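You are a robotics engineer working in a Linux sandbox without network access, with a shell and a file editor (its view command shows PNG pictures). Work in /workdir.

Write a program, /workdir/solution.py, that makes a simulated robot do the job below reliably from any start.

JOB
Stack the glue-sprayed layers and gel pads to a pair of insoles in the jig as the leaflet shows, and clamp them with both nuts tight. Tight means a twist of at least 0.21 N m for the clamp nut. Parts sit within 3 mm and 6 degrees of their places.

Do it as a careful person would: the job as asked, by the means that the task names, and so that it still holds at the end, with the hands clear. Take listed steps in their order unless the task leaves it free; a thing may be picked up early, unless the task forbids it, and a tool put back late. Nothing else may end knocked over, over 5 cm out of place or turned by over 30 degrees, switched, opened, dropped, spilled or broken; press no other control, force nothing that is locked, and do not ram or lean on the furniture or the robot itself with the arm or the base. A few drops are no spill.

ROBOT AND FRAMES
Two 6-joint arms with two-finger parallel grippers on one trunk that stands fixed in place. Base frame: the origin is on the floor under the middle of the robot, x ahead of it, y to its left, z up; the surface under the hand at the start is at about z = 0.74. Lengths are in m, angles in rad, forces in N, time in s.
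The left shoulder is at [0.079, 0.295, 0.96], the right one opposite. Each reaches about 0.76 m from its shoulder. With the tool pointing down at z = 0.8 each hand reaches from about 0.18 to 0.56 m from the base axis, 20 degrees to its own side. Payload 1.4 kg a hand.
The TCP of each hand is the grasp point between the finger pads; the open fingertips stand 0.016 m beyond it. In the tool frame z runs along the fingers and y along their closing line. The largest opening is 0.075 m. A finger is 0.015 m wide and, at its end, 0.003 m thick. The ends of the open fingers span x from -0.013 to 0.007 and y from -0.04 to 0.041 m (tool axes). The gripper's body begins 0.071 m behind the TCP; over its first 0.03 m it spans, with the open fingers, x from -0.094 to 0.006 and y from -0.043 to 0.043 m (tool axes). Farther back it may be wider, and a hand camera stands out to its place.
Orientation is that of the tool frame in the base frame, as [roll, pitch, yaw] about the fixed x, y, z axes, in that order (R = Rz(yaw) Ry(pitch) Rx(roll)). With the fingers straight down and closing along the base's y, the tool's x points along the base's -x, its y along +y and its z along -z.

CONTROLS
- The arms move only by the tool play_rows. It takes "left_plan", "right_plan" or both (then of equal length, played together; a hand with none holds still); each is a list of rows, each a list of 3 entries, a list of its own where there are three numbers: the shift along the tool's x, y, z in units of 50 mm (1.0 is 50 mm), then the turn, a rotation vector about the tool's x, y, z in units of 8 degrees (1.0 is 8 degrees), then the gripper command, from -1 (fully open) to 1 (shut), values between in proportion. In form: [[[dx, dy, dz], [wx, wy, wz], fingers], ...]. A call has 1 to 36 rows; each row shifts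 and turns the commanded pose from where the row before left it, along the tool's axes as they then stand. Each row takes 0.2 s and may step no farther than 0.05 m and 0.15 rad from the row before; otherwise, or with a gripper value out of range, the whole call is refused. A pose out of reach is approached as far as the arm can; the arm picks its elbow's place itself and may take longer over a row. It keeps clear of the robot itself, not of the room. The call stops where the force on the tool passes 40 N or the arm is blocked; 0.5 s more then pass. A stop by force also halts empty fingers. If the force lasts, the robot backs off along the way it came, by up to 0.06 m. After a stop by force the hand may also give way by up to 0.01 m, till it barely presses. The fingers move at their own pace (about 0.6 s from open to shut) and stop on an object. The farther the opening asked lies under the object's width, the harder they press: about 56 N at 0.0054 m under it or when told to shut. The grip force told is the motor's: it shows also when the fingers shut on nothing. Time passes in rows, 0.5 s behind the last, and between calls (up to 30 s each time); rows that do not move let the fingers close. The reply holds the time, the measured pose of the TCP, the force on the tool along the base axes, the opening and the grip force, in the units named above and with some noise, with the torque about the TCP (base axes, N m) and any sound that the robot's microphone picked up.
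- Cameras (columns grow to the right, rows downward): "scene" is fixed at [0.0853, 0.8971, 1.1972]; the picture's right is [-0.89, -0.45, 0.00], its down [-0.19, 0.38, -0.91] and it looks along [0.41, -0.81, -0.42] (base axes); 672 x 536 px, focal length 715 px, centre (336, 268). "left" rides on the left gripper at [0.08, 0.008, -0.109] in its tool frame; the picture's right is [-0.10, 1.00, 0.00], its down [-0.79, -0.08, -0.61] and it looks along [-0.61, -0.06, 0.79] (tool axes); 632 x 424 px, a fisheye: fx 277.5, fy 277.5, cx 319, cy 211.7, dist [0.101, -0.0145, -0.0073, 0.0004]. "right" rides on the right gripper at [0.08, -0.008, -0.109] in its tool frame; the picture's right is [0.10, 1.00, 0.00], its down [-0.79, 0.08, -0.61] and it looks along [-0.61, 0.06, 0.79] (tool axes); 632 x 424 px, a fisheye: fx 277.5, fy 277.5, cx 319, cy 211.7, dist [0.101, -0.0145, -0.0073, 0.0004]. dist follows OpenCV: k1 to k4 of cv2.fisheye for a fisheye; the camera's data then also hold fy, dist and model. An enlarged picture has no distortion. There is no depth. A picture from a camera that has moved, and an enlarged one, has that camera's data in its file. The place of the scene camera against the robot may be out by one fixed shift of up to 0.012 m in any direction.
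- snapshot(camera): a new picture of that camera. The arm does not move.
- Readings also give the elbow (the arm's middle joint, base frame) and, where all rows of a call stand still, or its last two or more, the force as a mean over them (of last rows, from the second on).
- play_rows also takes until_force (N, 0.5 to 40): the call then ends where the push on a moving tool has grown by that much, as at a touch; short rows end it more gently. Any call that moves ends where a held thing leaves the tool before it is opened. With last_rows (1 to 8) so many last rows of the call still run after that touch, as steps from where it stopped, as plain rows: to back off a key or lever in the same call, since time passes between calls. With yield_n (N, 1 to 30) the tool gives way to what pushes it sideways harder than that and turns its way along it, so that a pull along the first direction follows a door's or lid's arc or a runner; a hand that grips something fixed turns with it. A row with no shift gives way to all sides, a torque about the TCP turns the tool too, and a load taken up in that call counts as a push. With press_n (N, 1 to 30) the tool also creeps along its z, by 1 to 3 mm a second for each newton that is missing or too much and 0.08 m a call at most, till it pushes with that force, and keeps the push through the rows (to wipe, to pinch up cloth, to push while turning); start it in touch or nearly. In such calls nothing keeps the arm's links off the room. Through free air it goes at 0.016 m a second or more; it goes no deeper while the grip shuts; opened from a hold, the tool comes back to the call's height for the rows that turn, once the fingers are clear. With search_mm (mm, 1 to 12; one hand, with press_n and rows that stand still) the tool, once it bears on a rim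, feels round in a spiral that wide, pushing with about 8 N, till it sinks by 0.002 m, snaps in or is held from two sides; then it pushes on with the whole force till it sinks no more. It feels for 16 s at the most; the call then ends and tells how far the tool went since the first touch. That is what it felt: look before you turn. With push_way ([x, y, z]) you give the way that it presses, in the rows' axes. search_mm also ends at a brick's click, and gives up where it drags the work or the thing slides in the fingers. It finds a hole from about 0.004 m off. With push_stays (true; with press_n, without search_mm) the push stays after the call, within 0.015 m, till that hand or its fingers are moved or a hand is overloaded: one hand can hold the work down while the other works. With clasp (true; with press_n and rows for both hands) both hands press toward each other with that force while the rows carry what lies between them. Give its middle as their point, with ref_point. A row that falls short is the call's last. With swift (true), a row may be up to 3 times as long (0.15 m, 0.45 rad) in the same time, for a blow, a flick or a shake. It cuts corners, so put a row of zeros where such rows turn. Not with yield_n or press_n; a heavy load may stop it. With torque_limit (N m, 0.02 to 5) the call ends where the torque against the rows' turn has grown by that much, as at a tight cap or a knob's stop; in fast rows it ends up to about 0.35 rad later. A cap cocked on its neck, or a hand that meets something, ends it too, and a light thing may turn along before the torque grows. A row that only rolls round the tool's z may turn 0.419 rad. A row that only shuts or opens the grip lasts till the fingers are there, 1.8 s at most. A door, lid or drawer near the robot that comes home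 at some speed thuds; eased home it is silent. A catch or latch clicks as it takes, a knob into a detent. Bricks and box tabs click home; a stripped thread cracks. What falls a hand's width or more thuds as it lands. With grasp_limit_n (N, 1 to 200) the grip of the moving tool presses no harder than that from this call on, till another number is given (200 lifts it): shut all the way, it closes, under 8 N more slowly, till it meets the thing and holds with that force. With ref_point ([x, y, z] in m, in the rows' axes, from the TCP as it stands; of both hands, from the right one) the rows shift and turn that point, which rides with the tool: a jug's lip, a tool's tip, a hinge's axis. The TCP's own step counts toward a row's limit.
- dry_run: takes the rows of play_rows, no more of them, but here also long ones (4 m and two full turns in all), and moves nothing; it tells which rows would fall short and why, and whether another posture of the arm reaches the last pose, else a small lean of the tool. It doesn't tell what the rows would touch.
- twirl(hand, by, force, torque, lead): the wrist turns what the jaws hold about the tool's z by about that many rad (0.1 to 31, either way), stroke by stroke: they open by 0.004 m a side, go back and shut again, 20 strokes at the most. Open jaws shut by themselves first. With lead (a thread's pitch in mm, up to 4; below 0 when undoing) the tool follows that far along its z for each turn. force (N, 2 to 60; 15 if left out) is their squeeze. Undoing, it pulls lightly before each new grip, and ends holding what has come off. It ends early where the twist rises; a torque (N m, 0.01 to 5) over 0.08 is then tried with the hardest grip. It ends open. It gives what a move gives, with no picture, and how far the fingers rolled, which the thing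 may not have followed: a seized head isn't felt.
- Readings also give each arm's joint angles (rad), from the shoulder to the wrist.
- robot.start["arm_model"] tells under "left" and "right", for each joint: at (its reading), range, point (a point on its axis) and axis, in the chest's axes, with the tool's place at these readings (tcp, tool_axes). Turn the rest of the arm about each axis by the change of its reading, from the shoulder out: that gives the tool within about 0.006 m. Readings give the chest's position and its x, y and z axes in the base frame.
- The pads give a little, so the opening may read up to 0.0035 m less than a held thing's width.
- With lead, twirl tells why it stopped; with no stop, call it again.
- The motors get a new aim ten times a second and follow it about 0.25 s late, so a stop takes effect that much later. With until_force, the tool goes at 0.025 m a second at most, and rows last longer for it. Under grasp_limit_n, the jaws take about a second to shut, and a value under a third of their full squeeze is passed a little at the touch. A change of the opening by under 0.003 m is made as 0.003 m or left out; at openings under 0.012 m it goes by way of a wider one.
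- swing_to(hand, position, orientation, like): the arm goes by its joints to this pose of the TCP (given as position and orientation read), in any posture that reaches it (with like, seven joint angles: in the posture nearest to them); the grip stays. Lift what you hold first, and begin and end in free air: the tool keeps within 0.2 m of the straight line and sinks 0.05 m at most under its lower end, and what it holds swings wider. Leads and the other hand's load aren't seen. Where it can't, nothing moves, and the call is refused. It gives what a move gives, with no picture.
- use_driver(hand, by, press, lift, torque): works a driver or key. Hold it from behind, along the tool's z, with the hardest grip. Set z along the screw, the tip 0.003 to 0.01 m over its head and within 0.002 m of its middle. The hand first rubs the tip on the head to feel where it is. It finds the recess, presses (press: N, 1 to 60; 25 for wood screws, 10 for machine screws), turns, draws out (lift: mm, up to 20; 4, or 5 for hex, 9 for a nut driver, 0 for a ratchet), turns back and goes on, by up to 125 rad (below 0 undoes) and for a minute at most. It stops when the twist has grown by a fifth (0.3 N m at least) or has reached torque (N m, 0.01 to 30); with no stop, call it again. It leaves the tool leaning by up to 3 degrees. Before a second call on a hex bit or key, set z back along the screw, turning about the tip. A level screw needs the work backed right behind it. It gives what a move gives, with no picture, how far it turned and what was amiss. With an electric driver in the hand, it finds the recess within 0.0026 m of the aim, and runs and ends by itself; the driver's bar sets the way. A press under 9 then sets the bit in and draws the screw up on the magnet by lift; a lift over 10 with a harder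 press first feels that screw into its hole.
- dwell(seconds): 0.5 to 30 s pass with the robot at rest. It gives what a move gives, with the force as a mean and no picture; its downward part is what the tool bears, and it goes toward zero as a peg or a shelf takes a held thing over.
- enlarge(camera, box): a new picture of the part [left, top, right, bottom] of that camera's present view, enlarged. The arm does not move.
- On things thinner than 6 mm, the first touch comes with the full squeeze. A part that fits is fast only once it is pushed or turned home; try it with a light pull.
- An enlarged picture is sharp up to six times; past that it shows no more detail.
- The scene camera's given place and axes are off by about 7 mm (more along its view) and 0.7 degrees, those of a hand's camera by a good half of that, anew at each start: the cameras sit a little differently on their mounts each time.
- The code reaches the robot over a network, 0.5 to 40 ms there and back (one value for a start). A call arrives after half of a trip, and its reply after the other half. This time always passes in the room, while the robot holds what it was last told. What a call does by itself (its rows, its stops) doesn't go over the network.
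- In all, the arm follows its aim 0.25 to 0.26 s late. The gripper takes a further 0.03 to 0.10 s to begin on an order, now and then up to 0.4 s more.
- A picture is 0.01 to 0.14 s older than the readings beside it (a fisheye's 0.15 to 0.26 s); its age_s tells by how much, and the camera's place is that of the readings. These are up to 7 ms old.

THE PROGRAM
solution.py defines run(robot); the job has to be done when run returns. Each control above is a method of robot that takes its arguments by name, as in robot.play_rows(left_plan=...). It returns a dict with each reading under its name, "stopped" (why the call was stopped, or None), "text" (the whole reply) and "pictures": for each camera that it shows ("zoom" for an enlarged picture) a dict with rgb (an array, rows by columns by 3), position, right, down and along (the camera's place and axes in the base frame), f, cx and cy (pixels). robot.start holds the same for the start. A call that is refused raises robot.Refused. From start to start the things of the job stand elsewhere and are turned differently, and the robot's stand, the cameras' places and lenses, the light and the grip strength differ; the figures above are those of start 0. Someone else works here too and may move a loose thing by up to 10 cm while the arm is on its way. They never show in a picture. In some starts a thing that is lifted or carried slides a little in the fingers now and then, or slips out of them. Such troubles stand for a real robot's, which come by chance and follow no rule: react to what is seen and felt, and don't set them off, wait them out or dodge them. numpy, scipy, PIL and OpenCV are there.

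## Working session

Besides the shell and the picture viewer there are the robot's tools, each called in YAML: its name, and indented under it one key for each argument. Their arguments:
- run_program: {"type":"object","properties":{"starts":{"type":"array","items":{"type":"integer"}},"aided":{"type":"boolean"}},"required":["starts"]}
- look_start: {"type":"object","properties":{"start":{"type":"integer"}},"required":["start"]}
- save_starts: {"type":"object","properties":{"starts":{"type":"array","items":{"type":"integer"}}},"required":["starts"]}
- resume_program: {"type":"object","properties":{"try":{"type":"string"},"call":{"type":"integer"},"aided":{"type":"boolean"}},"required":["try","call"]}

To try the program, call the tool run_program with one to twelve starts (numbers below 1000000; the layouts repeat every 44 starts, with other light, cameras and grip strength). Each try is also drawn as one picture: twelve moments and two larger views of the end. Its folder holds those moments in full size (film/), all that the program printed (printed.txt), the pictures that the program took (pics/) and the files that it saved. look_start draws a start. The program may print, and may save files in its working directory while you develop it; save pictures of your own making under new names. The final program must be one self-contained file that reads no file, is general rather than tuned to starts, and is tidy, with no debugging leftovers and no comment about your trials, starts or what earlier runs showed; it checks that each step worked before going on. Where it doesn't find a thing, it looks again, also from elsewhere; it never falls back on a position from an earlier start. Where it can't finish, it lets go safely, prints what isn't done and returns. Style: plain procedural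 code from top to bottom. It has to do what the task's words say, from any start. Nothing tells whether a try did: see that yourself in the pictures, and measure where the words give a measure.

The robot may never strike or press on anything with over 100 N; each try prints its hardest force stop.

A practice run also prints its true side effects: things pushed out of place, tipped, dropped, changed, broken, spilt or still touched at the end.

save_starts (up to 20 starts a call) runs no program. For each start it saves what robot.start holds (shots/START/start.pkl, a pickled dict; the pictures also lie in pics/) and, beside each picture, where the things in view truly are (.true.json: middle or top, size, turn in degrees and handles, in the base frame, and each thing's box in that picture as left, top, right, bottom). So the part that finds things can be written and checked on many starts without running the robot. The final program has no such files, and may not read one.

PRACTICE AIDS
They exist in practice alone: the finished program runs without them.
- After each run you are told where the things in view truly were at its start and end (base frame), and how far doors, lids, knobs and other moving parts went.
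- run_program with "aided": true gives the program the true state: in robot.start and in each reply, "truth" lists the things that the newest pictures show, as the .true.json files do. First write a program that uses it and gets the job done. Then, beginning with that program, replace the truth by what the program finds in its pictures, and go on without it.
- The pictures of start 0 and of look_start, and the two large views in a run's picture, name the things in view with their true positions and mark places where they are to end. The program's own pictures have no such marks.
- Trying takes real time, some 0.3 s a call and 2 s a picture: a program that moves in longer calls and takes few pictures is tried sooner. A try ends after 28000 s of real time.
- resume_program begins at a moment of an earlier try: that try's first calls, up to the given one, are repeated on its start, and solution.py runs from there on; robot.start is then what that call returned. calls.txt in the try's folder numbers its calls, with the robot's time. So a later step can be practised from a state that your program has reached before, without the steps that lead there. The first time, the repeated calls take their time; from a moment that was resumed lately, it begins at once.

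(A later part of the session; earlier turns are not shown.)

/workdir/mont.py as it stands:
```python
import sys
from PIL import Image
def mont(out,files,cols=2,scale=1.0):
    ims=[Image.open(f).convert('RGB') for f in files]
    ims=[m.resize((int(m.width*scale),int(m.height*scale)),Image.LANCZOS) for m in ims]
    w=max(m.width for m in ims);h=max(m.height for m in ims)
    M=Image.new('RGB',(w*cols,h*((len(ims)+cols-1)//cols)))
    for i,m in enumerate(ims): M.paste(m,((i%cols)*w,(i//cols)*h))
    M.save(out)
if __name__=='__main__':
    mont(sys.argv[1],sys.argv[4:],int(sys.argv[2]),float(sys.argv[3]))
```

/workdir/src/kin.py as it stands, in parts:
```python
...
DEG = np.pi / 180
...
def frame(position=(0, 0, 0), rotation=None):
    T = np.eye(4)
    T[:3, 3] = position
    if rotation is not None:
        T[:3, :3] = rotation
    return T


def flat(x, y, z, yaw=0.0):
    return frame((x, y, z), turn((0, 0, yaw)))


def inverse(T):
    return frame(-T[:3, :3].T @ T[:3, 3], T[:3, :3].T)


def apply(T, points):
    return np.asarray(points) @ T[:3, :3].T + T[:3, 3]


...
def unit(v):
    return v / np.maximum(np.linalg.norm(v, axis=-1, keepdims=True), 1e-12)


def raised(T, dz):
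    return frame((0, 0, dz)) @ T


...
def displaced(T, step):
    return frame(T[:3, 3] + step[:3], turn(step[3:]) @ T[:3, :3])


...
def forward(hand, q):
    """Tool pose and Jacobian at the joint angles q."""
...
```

```bash
cd /workdir; d=$(ls -d runs/*|tail -1); head -16 $d/printed.txt; cat > /tmp/a.py <<E
import sys;sys.path.insert(0,'src')
from kin import *
import pickle
np.set_printoptions(precision=2,suppress=True,linewidth=170)
log,pics=pickle.load(open('$d/log.pkl','rb'))
for h,qc,q,r in log[:41]:
    J=forward(h,q)[1]
    print(round((qc-log[0][1])[0]*1000),np.round((qc-q)*1000,1),J.T@np.r_[r[h+'_force'],r[h+'_moment']])
E
python3 /tmp/a.py
```

```text
]
right_moment: [-0.02, 0.03, 0.01]
right_gripper_width: 0.075
right_grip_force: 0.0
right_joint angles: [0.511, 0.227, 0.0, 1.66, 1.255, 1.56, 0.504]
right_elbow: [0.1291, -0.2611, 1.2169]
chest position: [-0.0001, -0.0, 0.9601]
chest axes: [[1.0, 0.0001, 0.0], [-0.0001, 1.0, 0.0], [0.0, 0.0, 1.0]] [-0.0012 -0.0113  0.0095 -0.0126  0.0013 -0.0408]
]
right_moment: [0.01, 0.0, -0.05]
right_gripper_width: 0.075
right_grip_force: 0.0
right_joint angles: [-0.105, 0.075, 0.0, 1.869, 1.21, 1.574, -0.063]
right_elbow: [0.099, -0.3039, 1.223]
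chest position: [-0.0001, -0.0, 0.9601]
chest axes: [[1.0, -0.0001, 0.0], [0.0001, 1.0, 0.0], [0.0, 0.0, 1.0]] [-0.0002 -0.0157  0.0149 -0.0117  0.0028  0.042 ]
0 [  0.6  19.5 -24.5 -13.2  12.3  16.8] [ 0.27  1.07  2.22  1.52  0.11 -0.17]
3 [  2.7  22.8 -21.4  -9.   11.2  12. ] [ 0.24  0.89  2.2   1.6   0.06 -0.18]
6 [  3.5  22.7 -21.   -5.4  11.3   9.2] [-0.26  1.07  2.08  1.37 -0.14 -0.11]
9 [  5.6  26.4 -24.6  -0.1  12.6  12.3] [-0.14  1.23  2.5   1.68 -0.06 -0.14]
12 [  7.6  22.5 -20.6   2.6  15.2   8.8] [-0.35  0.59  2.02  1.58 -0.19 -0.14]
15 [  7.2  23.1 -23.6   5.7  11.1   8.9] [ 0.12  0.82  1.97  1.42  0.07 -0.17]
18 [  6.6  26.1 -26.7   8.6  13.   10.7] [ 0.11  0.54  1.76  1.36 -0.01 -0.09]
21 [  6.5  16.7 -11.7   8.9  10.5   9.4] [ 0.07  0.63  2.03  1.54  0.   -0.14]
24 [  8.9  18.7 -14.8  11.2  13.7  12.6] [-0.29  0.71  1.91  1.4  -0.17 -0.08]
27 [  9.   22.1 -17.5  14.6   9.9  11.1] [-0.31  0.47  1.09  0.77 -0.19 -0.07]
30 [  4.2  22.  -19.3  13.8  12.8  11.8] [-0.26  0.88  2.28  1.64 -0.12 -0.13]
27 [  1.7  18.6 -14.7   9.3   9.3   5.6] [ 0.    0.76  2.    1.47 -0.03 -0.14]
24 [ -0.1  15.8 -11.6   6.5   7.    3.1] [-0.    0.59  1.47  1.04 -0.02 -0.12]
21 [ 0.6 12.7 -8.2  3.3  4.4  0.7] [ 0.07  0.25  1.3   1.1  -0.05 -0.08]
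18 [-2.6  9.6 -5.2  0.3  2.4 -2.2] [ 0.06  0.03  0.67  0.6   0.05 -0.05]
15 [-4.7  6.8 -1.7 -2.4  0.4 -4.7] [-0.4   0.16  0.26  0.17 -0.18  0.03]
12 [-4.7  3.6  2.1 -6.  -3.2 -7.1] [ 0.39 -0.41 -0.37 -0.09  0.2  -0.04]
9 [ -4.6   0.9   4.3  -8.2  -5.9 -10.7] [-0.07 -0.56 -0.69 -0.3   0.01  0.04]
6 [ -7.1  -2.    7.2 -11.1  -8.  -10.5] [ 0.2  -0.21 -0.58 -0.4   0.12  0.05]
3 [ -7.2  -5.7  10.9 -13.3 -10.8  -9.9] [ 0.1  -0.5  -0.99 -0.65  0.09  0.07]
0 [ -3.3  -7.8   7.9  -9.4 -13.8 -11.3] [ 0.05 -0.46 -1.29 -0.96  0.05  0.15]
-3 [ -6.  -10.3   8.7  -9.9 -12.3 -12.4] [ 0.08 -0.41 -1.27 -0.92  0.08  0.05]
-6 [ -5.4 -13.7  11.5 -13.2 -14.5 -10.3] [ 0.28 -0.03 -0.66 -0.6   0.15  0.06]
-9 [ -6.9 -16.8  14.7 -16.  -11.   -9. ] [ 0.12 -0.62 -1.55 -1.09  0.05  0.1 ]
-12 [ -7.3 -19.6   5.2 -10.4  -9.6  -7. ] [ 0.2  -0.36 -1.55 -1.25  0.09  0.12]
-15 [ -7.3 -22.7   8.4 -10.2 -12.8 -10.3] [ 0.32 -0.22 -1.21 -1.01  0.14  0.1 ]
-18 [ -6.3 -24.9   7.8  -7.9 -14.  -11.3] [ 0.47 -0.14 -1.5  -1.32  0.17  0.11]
-21 [ -6.5 -27.8  10.6  -9.6 -14.8 -10.6] [ 0.28  0.2  -1.04 -1.11  0.13  0.14]
-24 [ -6.1 -30.5  14.2 -12.4 -15.3  -8.9] [ 0.58 -0.41 -1.9  -1.55  0.29  0.09]
-27 [ -5.8 -28.   12.7 -13.6 -17.6 -10. ] [ 0.49 -0.56 -2.05 -1.62  0.26  0.1 ]
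-30 [ -7.6 -27.5  13.1 -12.8 -10.8  -5.5] [ 0.27 -0.49 -1.95 -1.53  0.08  0.15]
-27 [ -4.9 -24.4   9.6  -8.5  -6.2  -1.4] [-0.13 -0.17 -0.92 -0.77 -0.04  0.06]
-24 [ -2.8 -21.4   6.6  -5.5  -3.6   0.2] [-0.15 -0.24 -1.15 -0.95 -0.02  0.04]
-21 [ -2.3 -17.9   2.3  -1.9  -0.3   4.3] [ 0.51  0.09 -0.73 -0.74  0.25 -0.03]
-18 [  1.5 -14.9  -0.7   1.    1.3   6. ] [-0.25 -0.01 -0.67 -0.61 -0.1   0.04]
-15 [  2.1 -12.   -3.6   3.9   4.2   9.1] [-0.32  0.74  0.28 -0.21 -0.12  0.02]
-12 [ 4.2 -9.1 -6.5  6.9  7.  11.6] [-0.78  0.77  1.04  0.54 -0.32 -0.  ]
-9 [ 7.  -6.3 -8.8  8.8  8.   9.7] [-0.29  0.51  0.86  0.5  -0.14 -0.06]
-6 [  7.3  -3.6 -11.5  10.9   9.9  10.6] [-0.26  0.45  0.54  0.25 -0.15 -0.01]
-3 [  5.4  -0.1 -15.6  14.4  12.5  10.1] [-0.37  0.75  0.55  0.09 -0.19 -0.01]
0 [  4.8   2.7 -18.8  13.5  14.2  10.2] [-0.14  0.32  1.    0.73 -0.06 -0.08]
```

```bash
cd /workdir; python3 mont.py pics/a.png 4 0.78 $(ls runs/006_start4/pics/*zoom.png | head -11) $(ls runs/006_start4/pics/*zoom.png | sed -n 13p)
```

```text
(no output)
```

View /workdir/pics/a.png

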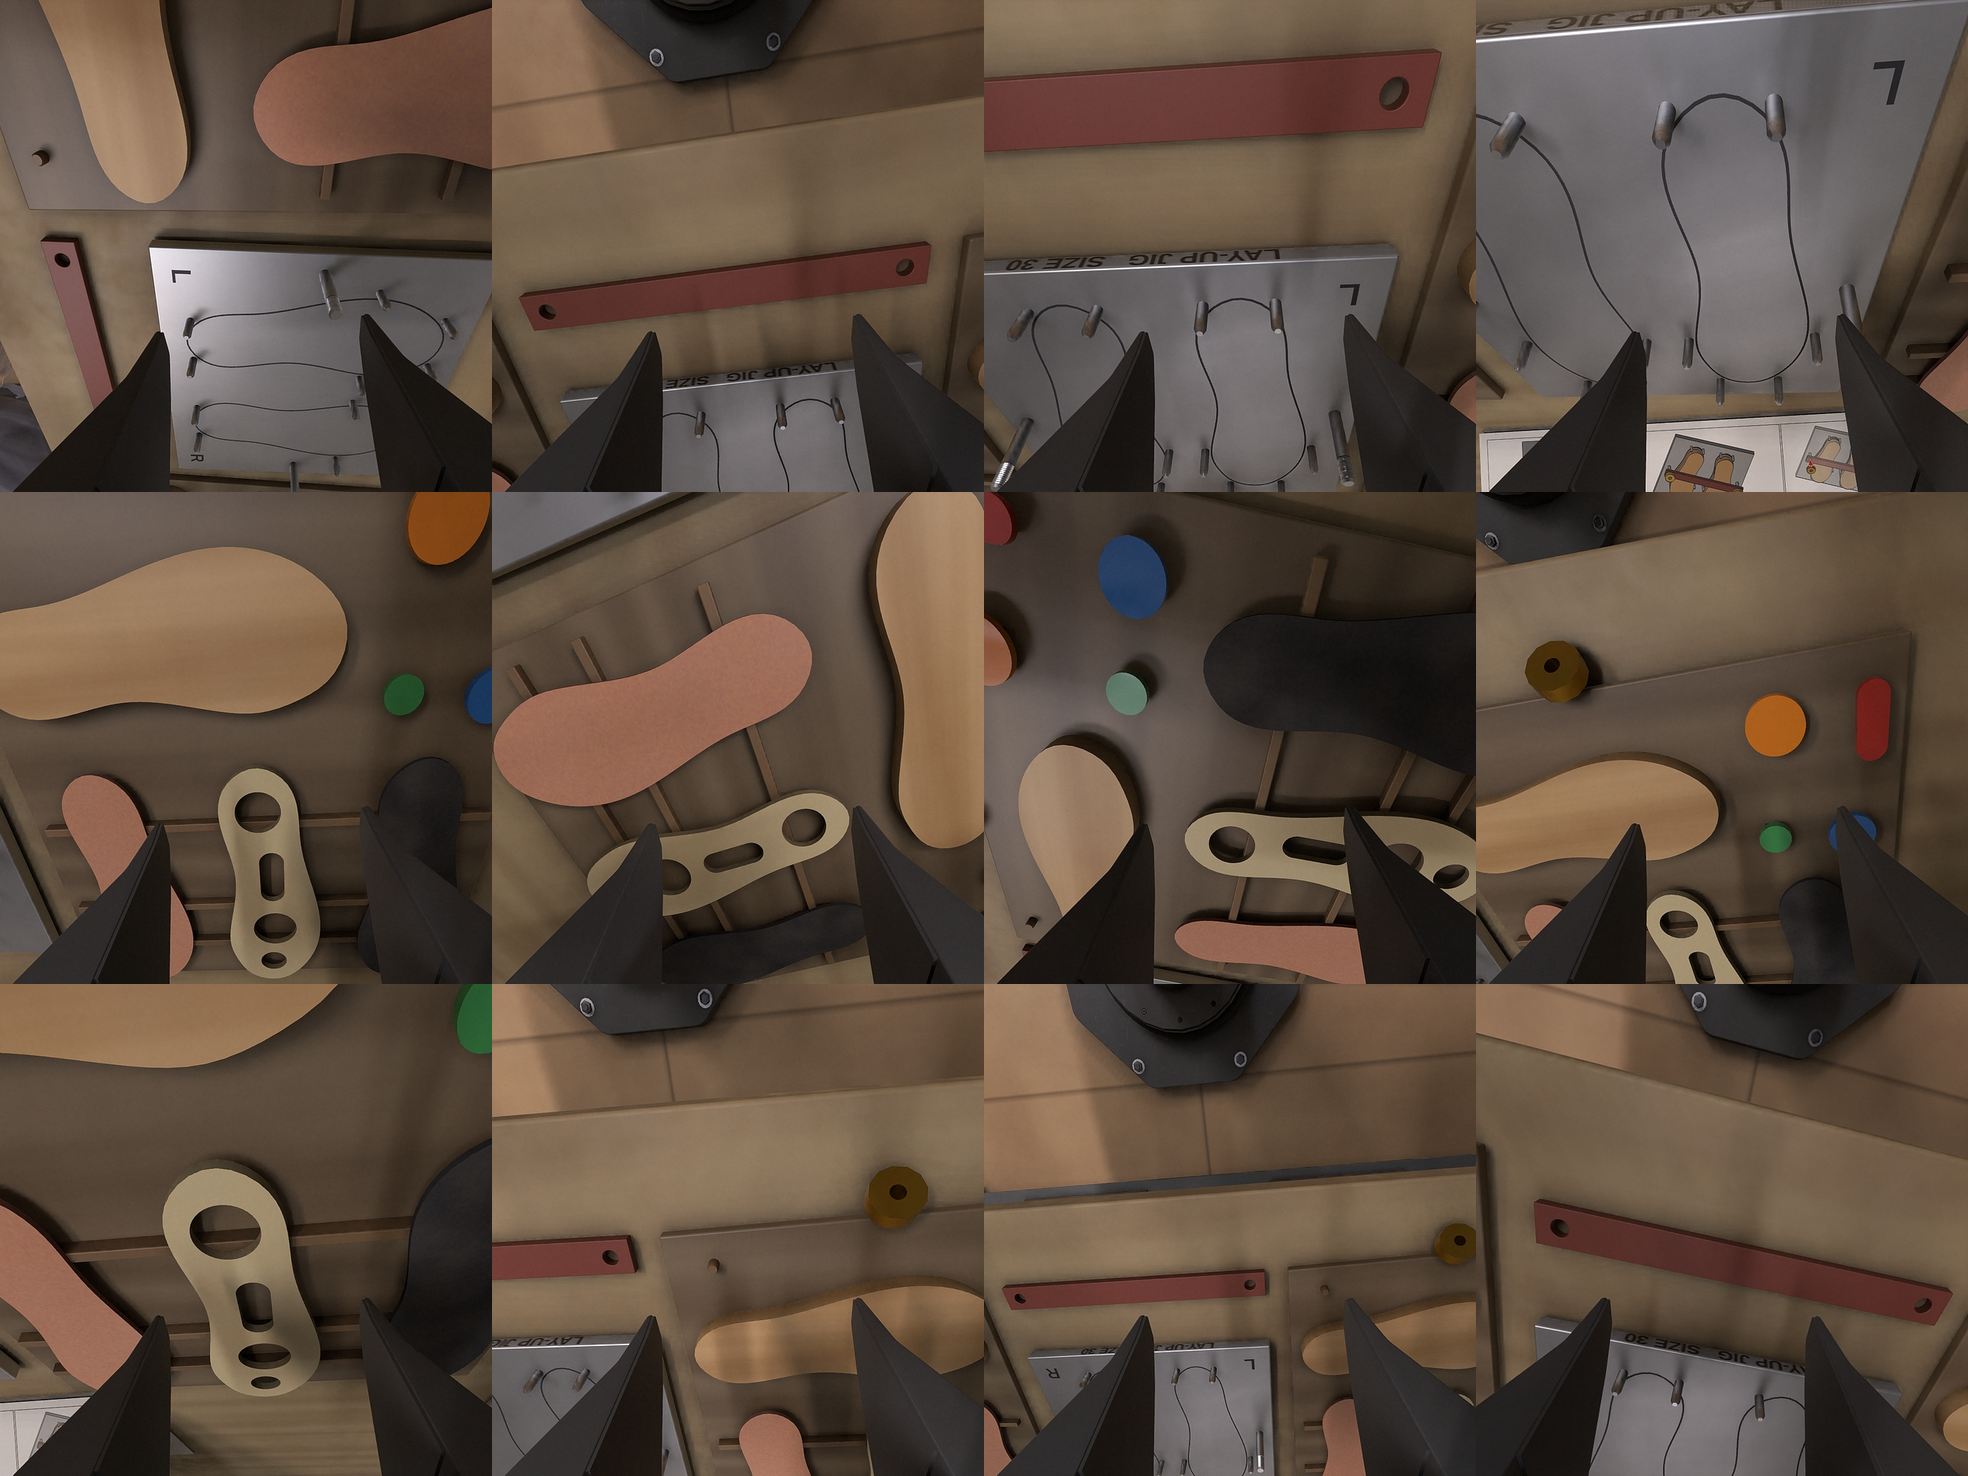

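```bash
cd /workdir; cat > src/cam.py <<'E'


# ---------------------------------------------------------------- cameras

def make_view(picture):
    """A picture with its lens and the camera pose that the robot reports."""
    u, _, vt = np.linalg.svd(np.column_stack([picture["right"], picture["down"], picture["along"]]))
    return {"rgb": picture["rgb"], "pose": frame(picture["position"], u @ vt), "f": float(picture["f"]),
            "centre": np.array([picture["cx"], picture["cy"]], float) - 0.5, "dist": picture.get("dist")}


def to_pixels(view, points):
    """Pixels of points given in the camera's frame."""
    if view["dist"] is None:
        return points[..., :2] / np.maximum(points[..., 2:], 1e-3) * view["f"] + view["centre"]
    radius = np.maximum(np.linalg.norm(points[..., :2], axis=-1, keepdims=True), 1e-9)
    angle = np.minimum(np.arctan2(radius, points[..., 2:]), 1.6)
    bent = angle * np.polyval([*view["dist"][::-1], 1], angle ** 2)
    return points[..., :2] / radius * bent * view["f"] + view["centre"]


def project(view, points):
    return to_pixels(view, apply(inverse(view["pose"]), points))


def rays(view, pixels):
    """Unit directions (base axes) of pixels."""
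    xy = (np.asarray(pixels, float) - view["centre"]) / view["f"]
    depth = np.ones_like(xy[..., :1])
    if view["dist"] is not None:
        bent = np.maximum(np.linalg.norm(xy, axis=-1, keepdims=True), 1e-9)
        table = np.linspace(0, 1.5, 600)
        angle = np.interp(bent, table * np.polyval([*view["dist"][::-1], 1], table ** 2), table)
        xy, depth = xy / bent * np.sin(angle), np.cos(angle)
    return unit(np.concatenate([xy, depth], -1)) @ view["pose"][:3, :3].T


def sample(image, pixels):
    pixels = np.asarray(pixels, np.float32)
    return cv2.remap(image, pixels[..., 0], pixels[..., 1], cv2.INTER_LINEAR, borderMode=cv2.BORDER_CONSTANT)
E
cat > dev.py <<'E'
import json,pickle,glob,sys,os,time
from PIL import Image
_here=os.path.dirname(os.path.abspath(__file__))
for _f in open(_here+'/src/order.txt').read().split():
    exec(compile(open(f'{_here}/src/{_f}.py').read(),f'{_here}/src/{_f}.py','exec'))
np.set_printoptions(precision=3,suppress=True,linewidth=170)
def loadpic(f):
    d=json.load(open(f.replace('.png','.json')));d['rgb']=np.array(Image.open(f).convert('RGB'));return d
def loadview(f): return make_view(loadpic(f))
def save(f,m): Image.fromarray(np.clip(m,0,255).astype('u1')).save(f if '/' in f else _here+'/pics/'+f)
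def tile(ims,cols):
    h=max(m.shape[0] for m in ims);w=max(m.shape[1] for m in ims)
    M=np.zeros((h*((len(ims)+cols-1)//cols),w*cols,3),'u1')
    for i,m in enumerate(ims):
        if m.ndim==2: m=np.dstack([m]*3)
        M[i//cols*h:i//cols*h+m.shape[0],i%cols*w:i%cols*w+m.shape[1]]=np.clip(m,0,255)
    return M
def ortho(v,T,x0,x1,y0,y1,res,grid=0.01):
    X,Y=np.meshgrid(np.arange(x0,x1,res),np.arange(y1,y0,-res))
    m=np.clip(sample(v['rgb'],project(v,apply(T,np.stack([X,Y,X*0],-1))))*1.3,0,255).astype('u1')
    if grid:
        for x in np.arange(np.ceil(x0/grid),x1/grid):
            for y in np.arange(np.ceil(y0/grid),y1/grid):
                cv2.circle(m,(int(round((x*grid-x0)/res)),int(round((y1-y*grid)/res))),1 if (x%5 or y%5) else 2,(0,255,255) if (x%5 or y%5) else (255,0,0),-1)
    return m
E
echo "kin cam" > src/order.txt
cat > /tmp/a.py <<'E'
import sys;sys.path.insert(0,'/workdir')
from dev import *
from scipy.optimize import least_squares
v=loadview('runs/003_start0/pics/007_zoom.png')
J=flat(0.545,0.06,0.752)
W=apply(J,[[.115,.118,0],[-.115,.118,0],[-.115,-.118,0],[.115,.118,-.012],[-.115,.118,-.012]])
uv=np.array([[21,309],[447,416],[646,226],[22,331],[448,438]])
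print(project(v,W))
T0=v['pose']
def f(x):
    v['pose']=displaced(T0,x);return np.r_[(project(v,W)-uv).ravel(),x[:3]/0.007,x[3:]/0.012]
r=least_squares(f,np.zeros(6));print(r.x*1000,f(r.x))
def ground(v,uv,z):
    d=rays(v,uv);c=v['pose'][:3,3];return c+d*((z-c[2])/d[...,2:])
print('stud',ground(v,[[239,347],[440,194]],.752)-[.545,.06,0],ground(v,[[236,254],[441,108]],.803)-[.545,.06,0])
b=np.array([[116,280],[162,249],[181,318],[263,258],[455,355],[489,324]]);t=np.array([[114,241],[161,212],[180,279],[262,220],[455,314],[490,284]])
G=ground(v,b,.752);print(G-[.545,.06,0])
for g,u in zip(G,t):
    d=rays(v,u);c=v['pose'][:3,3];print(c[2]+d[2]*np.linalg.norm((g-c)[:2])/np.linalg.norm(d[:2])-.752)
m1=ortho(v,J,-.12,.12,-.125,.125,0.00025)
v=loadview('runs/005_start3/pics/019_zoom.png')
W=apply(J,[[-.115,.118,0],[-.115,-.118,0],[.011,.105,0],[.011,-.105,0]])
uv=np.array([[617,107],[130,120],[528,318],[203,313]])
T0=v['pose']
def f(x):
    v['pose']=displaced(T0,x);return np.r_[(project(v,W)-uv).ravel(),x[:3]/0.02,x[3:]/0.1]
r=least_squares(f,np.zeros(6));print(r.x*1000,f(r.x))
m2=ortho(v,J,-.12,.12,-.125,.125,0.00025)
save('a.png',tile([m1,m2],2))
E
python3 /tmp/a.py
```

```text
[[ 23.207 282.193]
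 [453.192 387.933]
 [648.549 192.918]
 [ 25.165 304.438]
 [452.96  411.879]]
[ -6.781   3.418  -5.895 -21.703  -5.577   5.428] [-0.283 -0.323  0.768 -0.528 -0.412 -0.721  0.469 -0.034 -0.558  1.525 -0.969  0.488 -0.842 -1.809 -0.465  0.452]
stud [[ 0.     0.104  0.752]
 [ 0.    -0.106  0.752]] [[-0.004  0.111  0.803]
 [-0.001 -0.103  0.803]]
[[ 0.093  0.069  0.752]
 [ 0.094  0.027  0.752]
 [ 0.041  0.091  0.752]
 [ 0.042  0.012  0.752]
 [-0.092  0.064  0.752]
 [-0.092  0.028  0.752]]
0.021210665536650186
0.02065712880934334
0.020570756556463676
0.021080152973928845
0.021056358893909333
0.02104874005363344
[ -20.425   -0.943   -4.35   -78.211 -143.131   65.348] [ 1.882 -2.031 -1.3   -1.492 -7.151  2.23   6.546  2.729 -1.021 -0.047 -0.217 -0.782 -1.431  0.653]
```

View /workdir/pics/a.png

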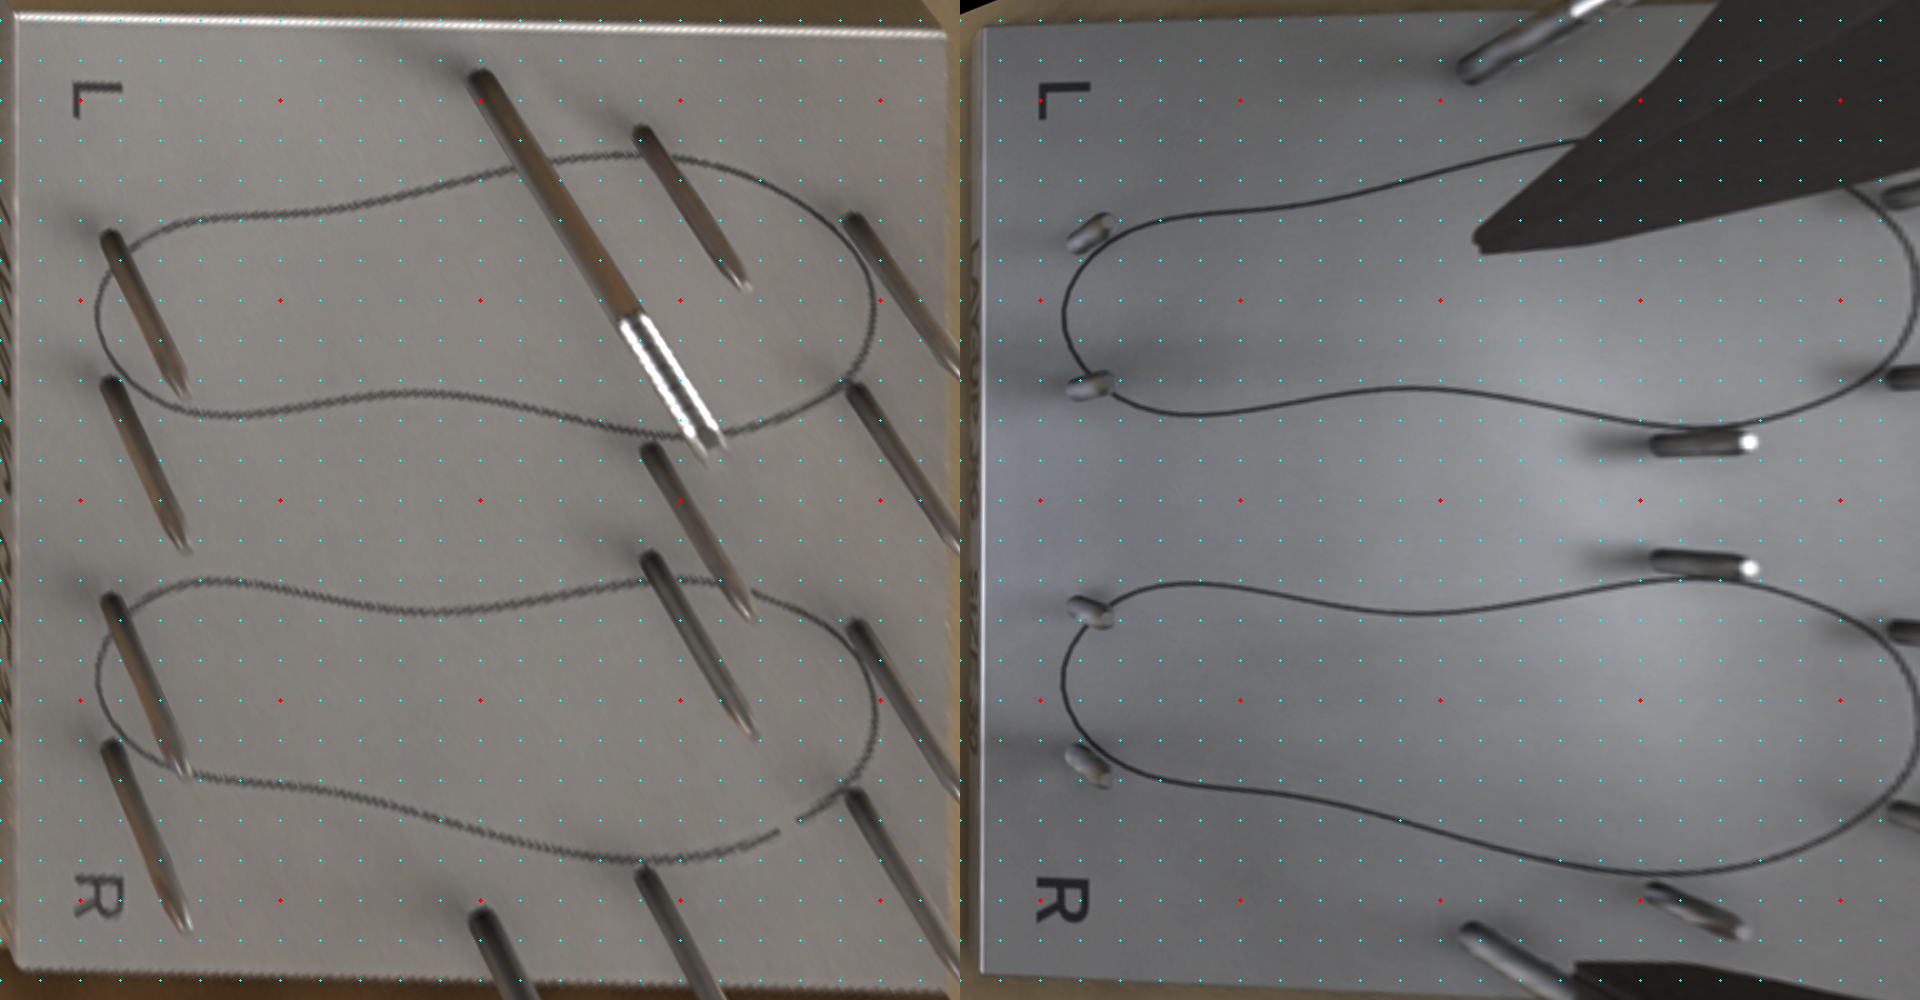

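```bash
cd /workdir; cat > /tmp/a.py <<'E'
import sys;sys.path.insert(0,'/workdir')
from dev import *
from collections import defaultdict
D=defaultdict(list)
for i in range(34):
    T=json.load(open(f'shots/{i}/pics/000_scene.true.json'))['things']
    L=np.array([t['centre'] for t in T[1:9]])
    a=np.arctan2(*(L[2]-L[0])[[1,0]])-np.pi/2
    F=inverse(flat(*L[:3].mean(0)[:2],0,a))
    for t in T[1:9]: D[t['name']].append(np.r_[apply(F,t['centre'])*1000,t['yaw']-a/DEG,t['foot_top_z']])
    L=np.array([t['centre'] for t in T[9:]])
    a=np.arctan2(*(L[0]-L[2])[[1,0]])-np.pi/2
    F=inverse(flat(*L[:3].mean(0)[:2],0,a))
    for t in T[9:]: D['R'+t['name']].append(np.r_[apply(F,t['centre'])*1000,(t['yaw']-a/DEG)%360,t['foot_top_z']])
for k,v in D.items():
    v=np.array(v);m=np.median(v,0);ok=np.abs(v-m)[:,:4].max(1)<2.5
    print(k,v[ok].mean(0),[(i,np.round(v[i]-m,0)[:4]) for i in np.where(~ok)[0]])
ims=[]
for i in (3,5):
  v=make_view(pickle.load(open(f'shots/{i}/start.pkl','rb'))['pictures']['scene'])
  T=json.load(open(f'shots/{i}/pics/000_scene.true.json'))['things']
  pads=[t for t in T if 'gel' in t['name'] and 'box' in t]
  W=np.array([t['centre'] for t in pads]);uv=np.array([np.reshape(t['box'],(2,2)).mean(0) for t in pads])
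  from scipy.optimize import least_squares
  T0=v['pose']
  def f(x):
    v['pose']=displaced(T0,x);return np.r_[(project(v,W)-uv).ravel()*2,x[:3]/0.007,x[3:]/0.012]
  r=least_squares(f,np.zeros(6));f(r.x)
  t=T[2] if i==3 else T[10]
  F=flat(*t['centre'][:2],0,(t['yaw']+90)*DEG)@np.diag([1,1 if i==3 else -1,1,1])
  for z in (.748,.757,.762): ims.append(ortho(v,raised(F,z),-.26,.12,-.19,.19,0.0006))
save('a.png',tile(ims,3))
E
python3 /tmp/a.py
```

```text
left-foot fibre board [  -0.014 -100.004  758.     -89.871    0.757    0.76 ] []
left-foot cut-out foam layer [  0.028  -0.031 759.    -89.871   0.757   0.762] []
left-foot top cover [ -0.014 100.035 758.    -89.871   0.757   0.76 ] []
left-foot press block [-162.588  -55.759  756.       0.129    0.749    0.763] []
heel gel pad [-128.476  118.818  758.     -89.871    0.756    0.761] []
arch gel pad [-196.584  128.794  758.     -89.871    0.756    0.761] []
ball gel pad [-201.51    78.793  758.     -89.871    0.756    0.761] []
toe gel pad [-131.533   71.755  758.     -89.871    0.756    0.761] []
Rright-foot fibre board [  0.011  99.987 758.    269.996   0.757   0.76 ] []
Rright-foot cut-out foam layer [ -0.022  -0.001 759.    269.996   0.757   0.762] []
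Rright-foot top cover [  0.011 -99.986 758.    269.996   0.757   0.76 ] []
Rright-foot press block [-162.382   55.335  756.     179.996    0.749    0.763] [(np.int64(0), array([-18.,   9.,   0.,  10.]))]
Rheel gel pad [-128.269 -119.036  758.     269.996    0.756    0.761] []
Rarch gel pad [-196.24  -129.034  758.     269.996    0.756    0.761] []
Rball gel pad [-201.257  -79.011  758.     269.996    0.756    0.761] []
```

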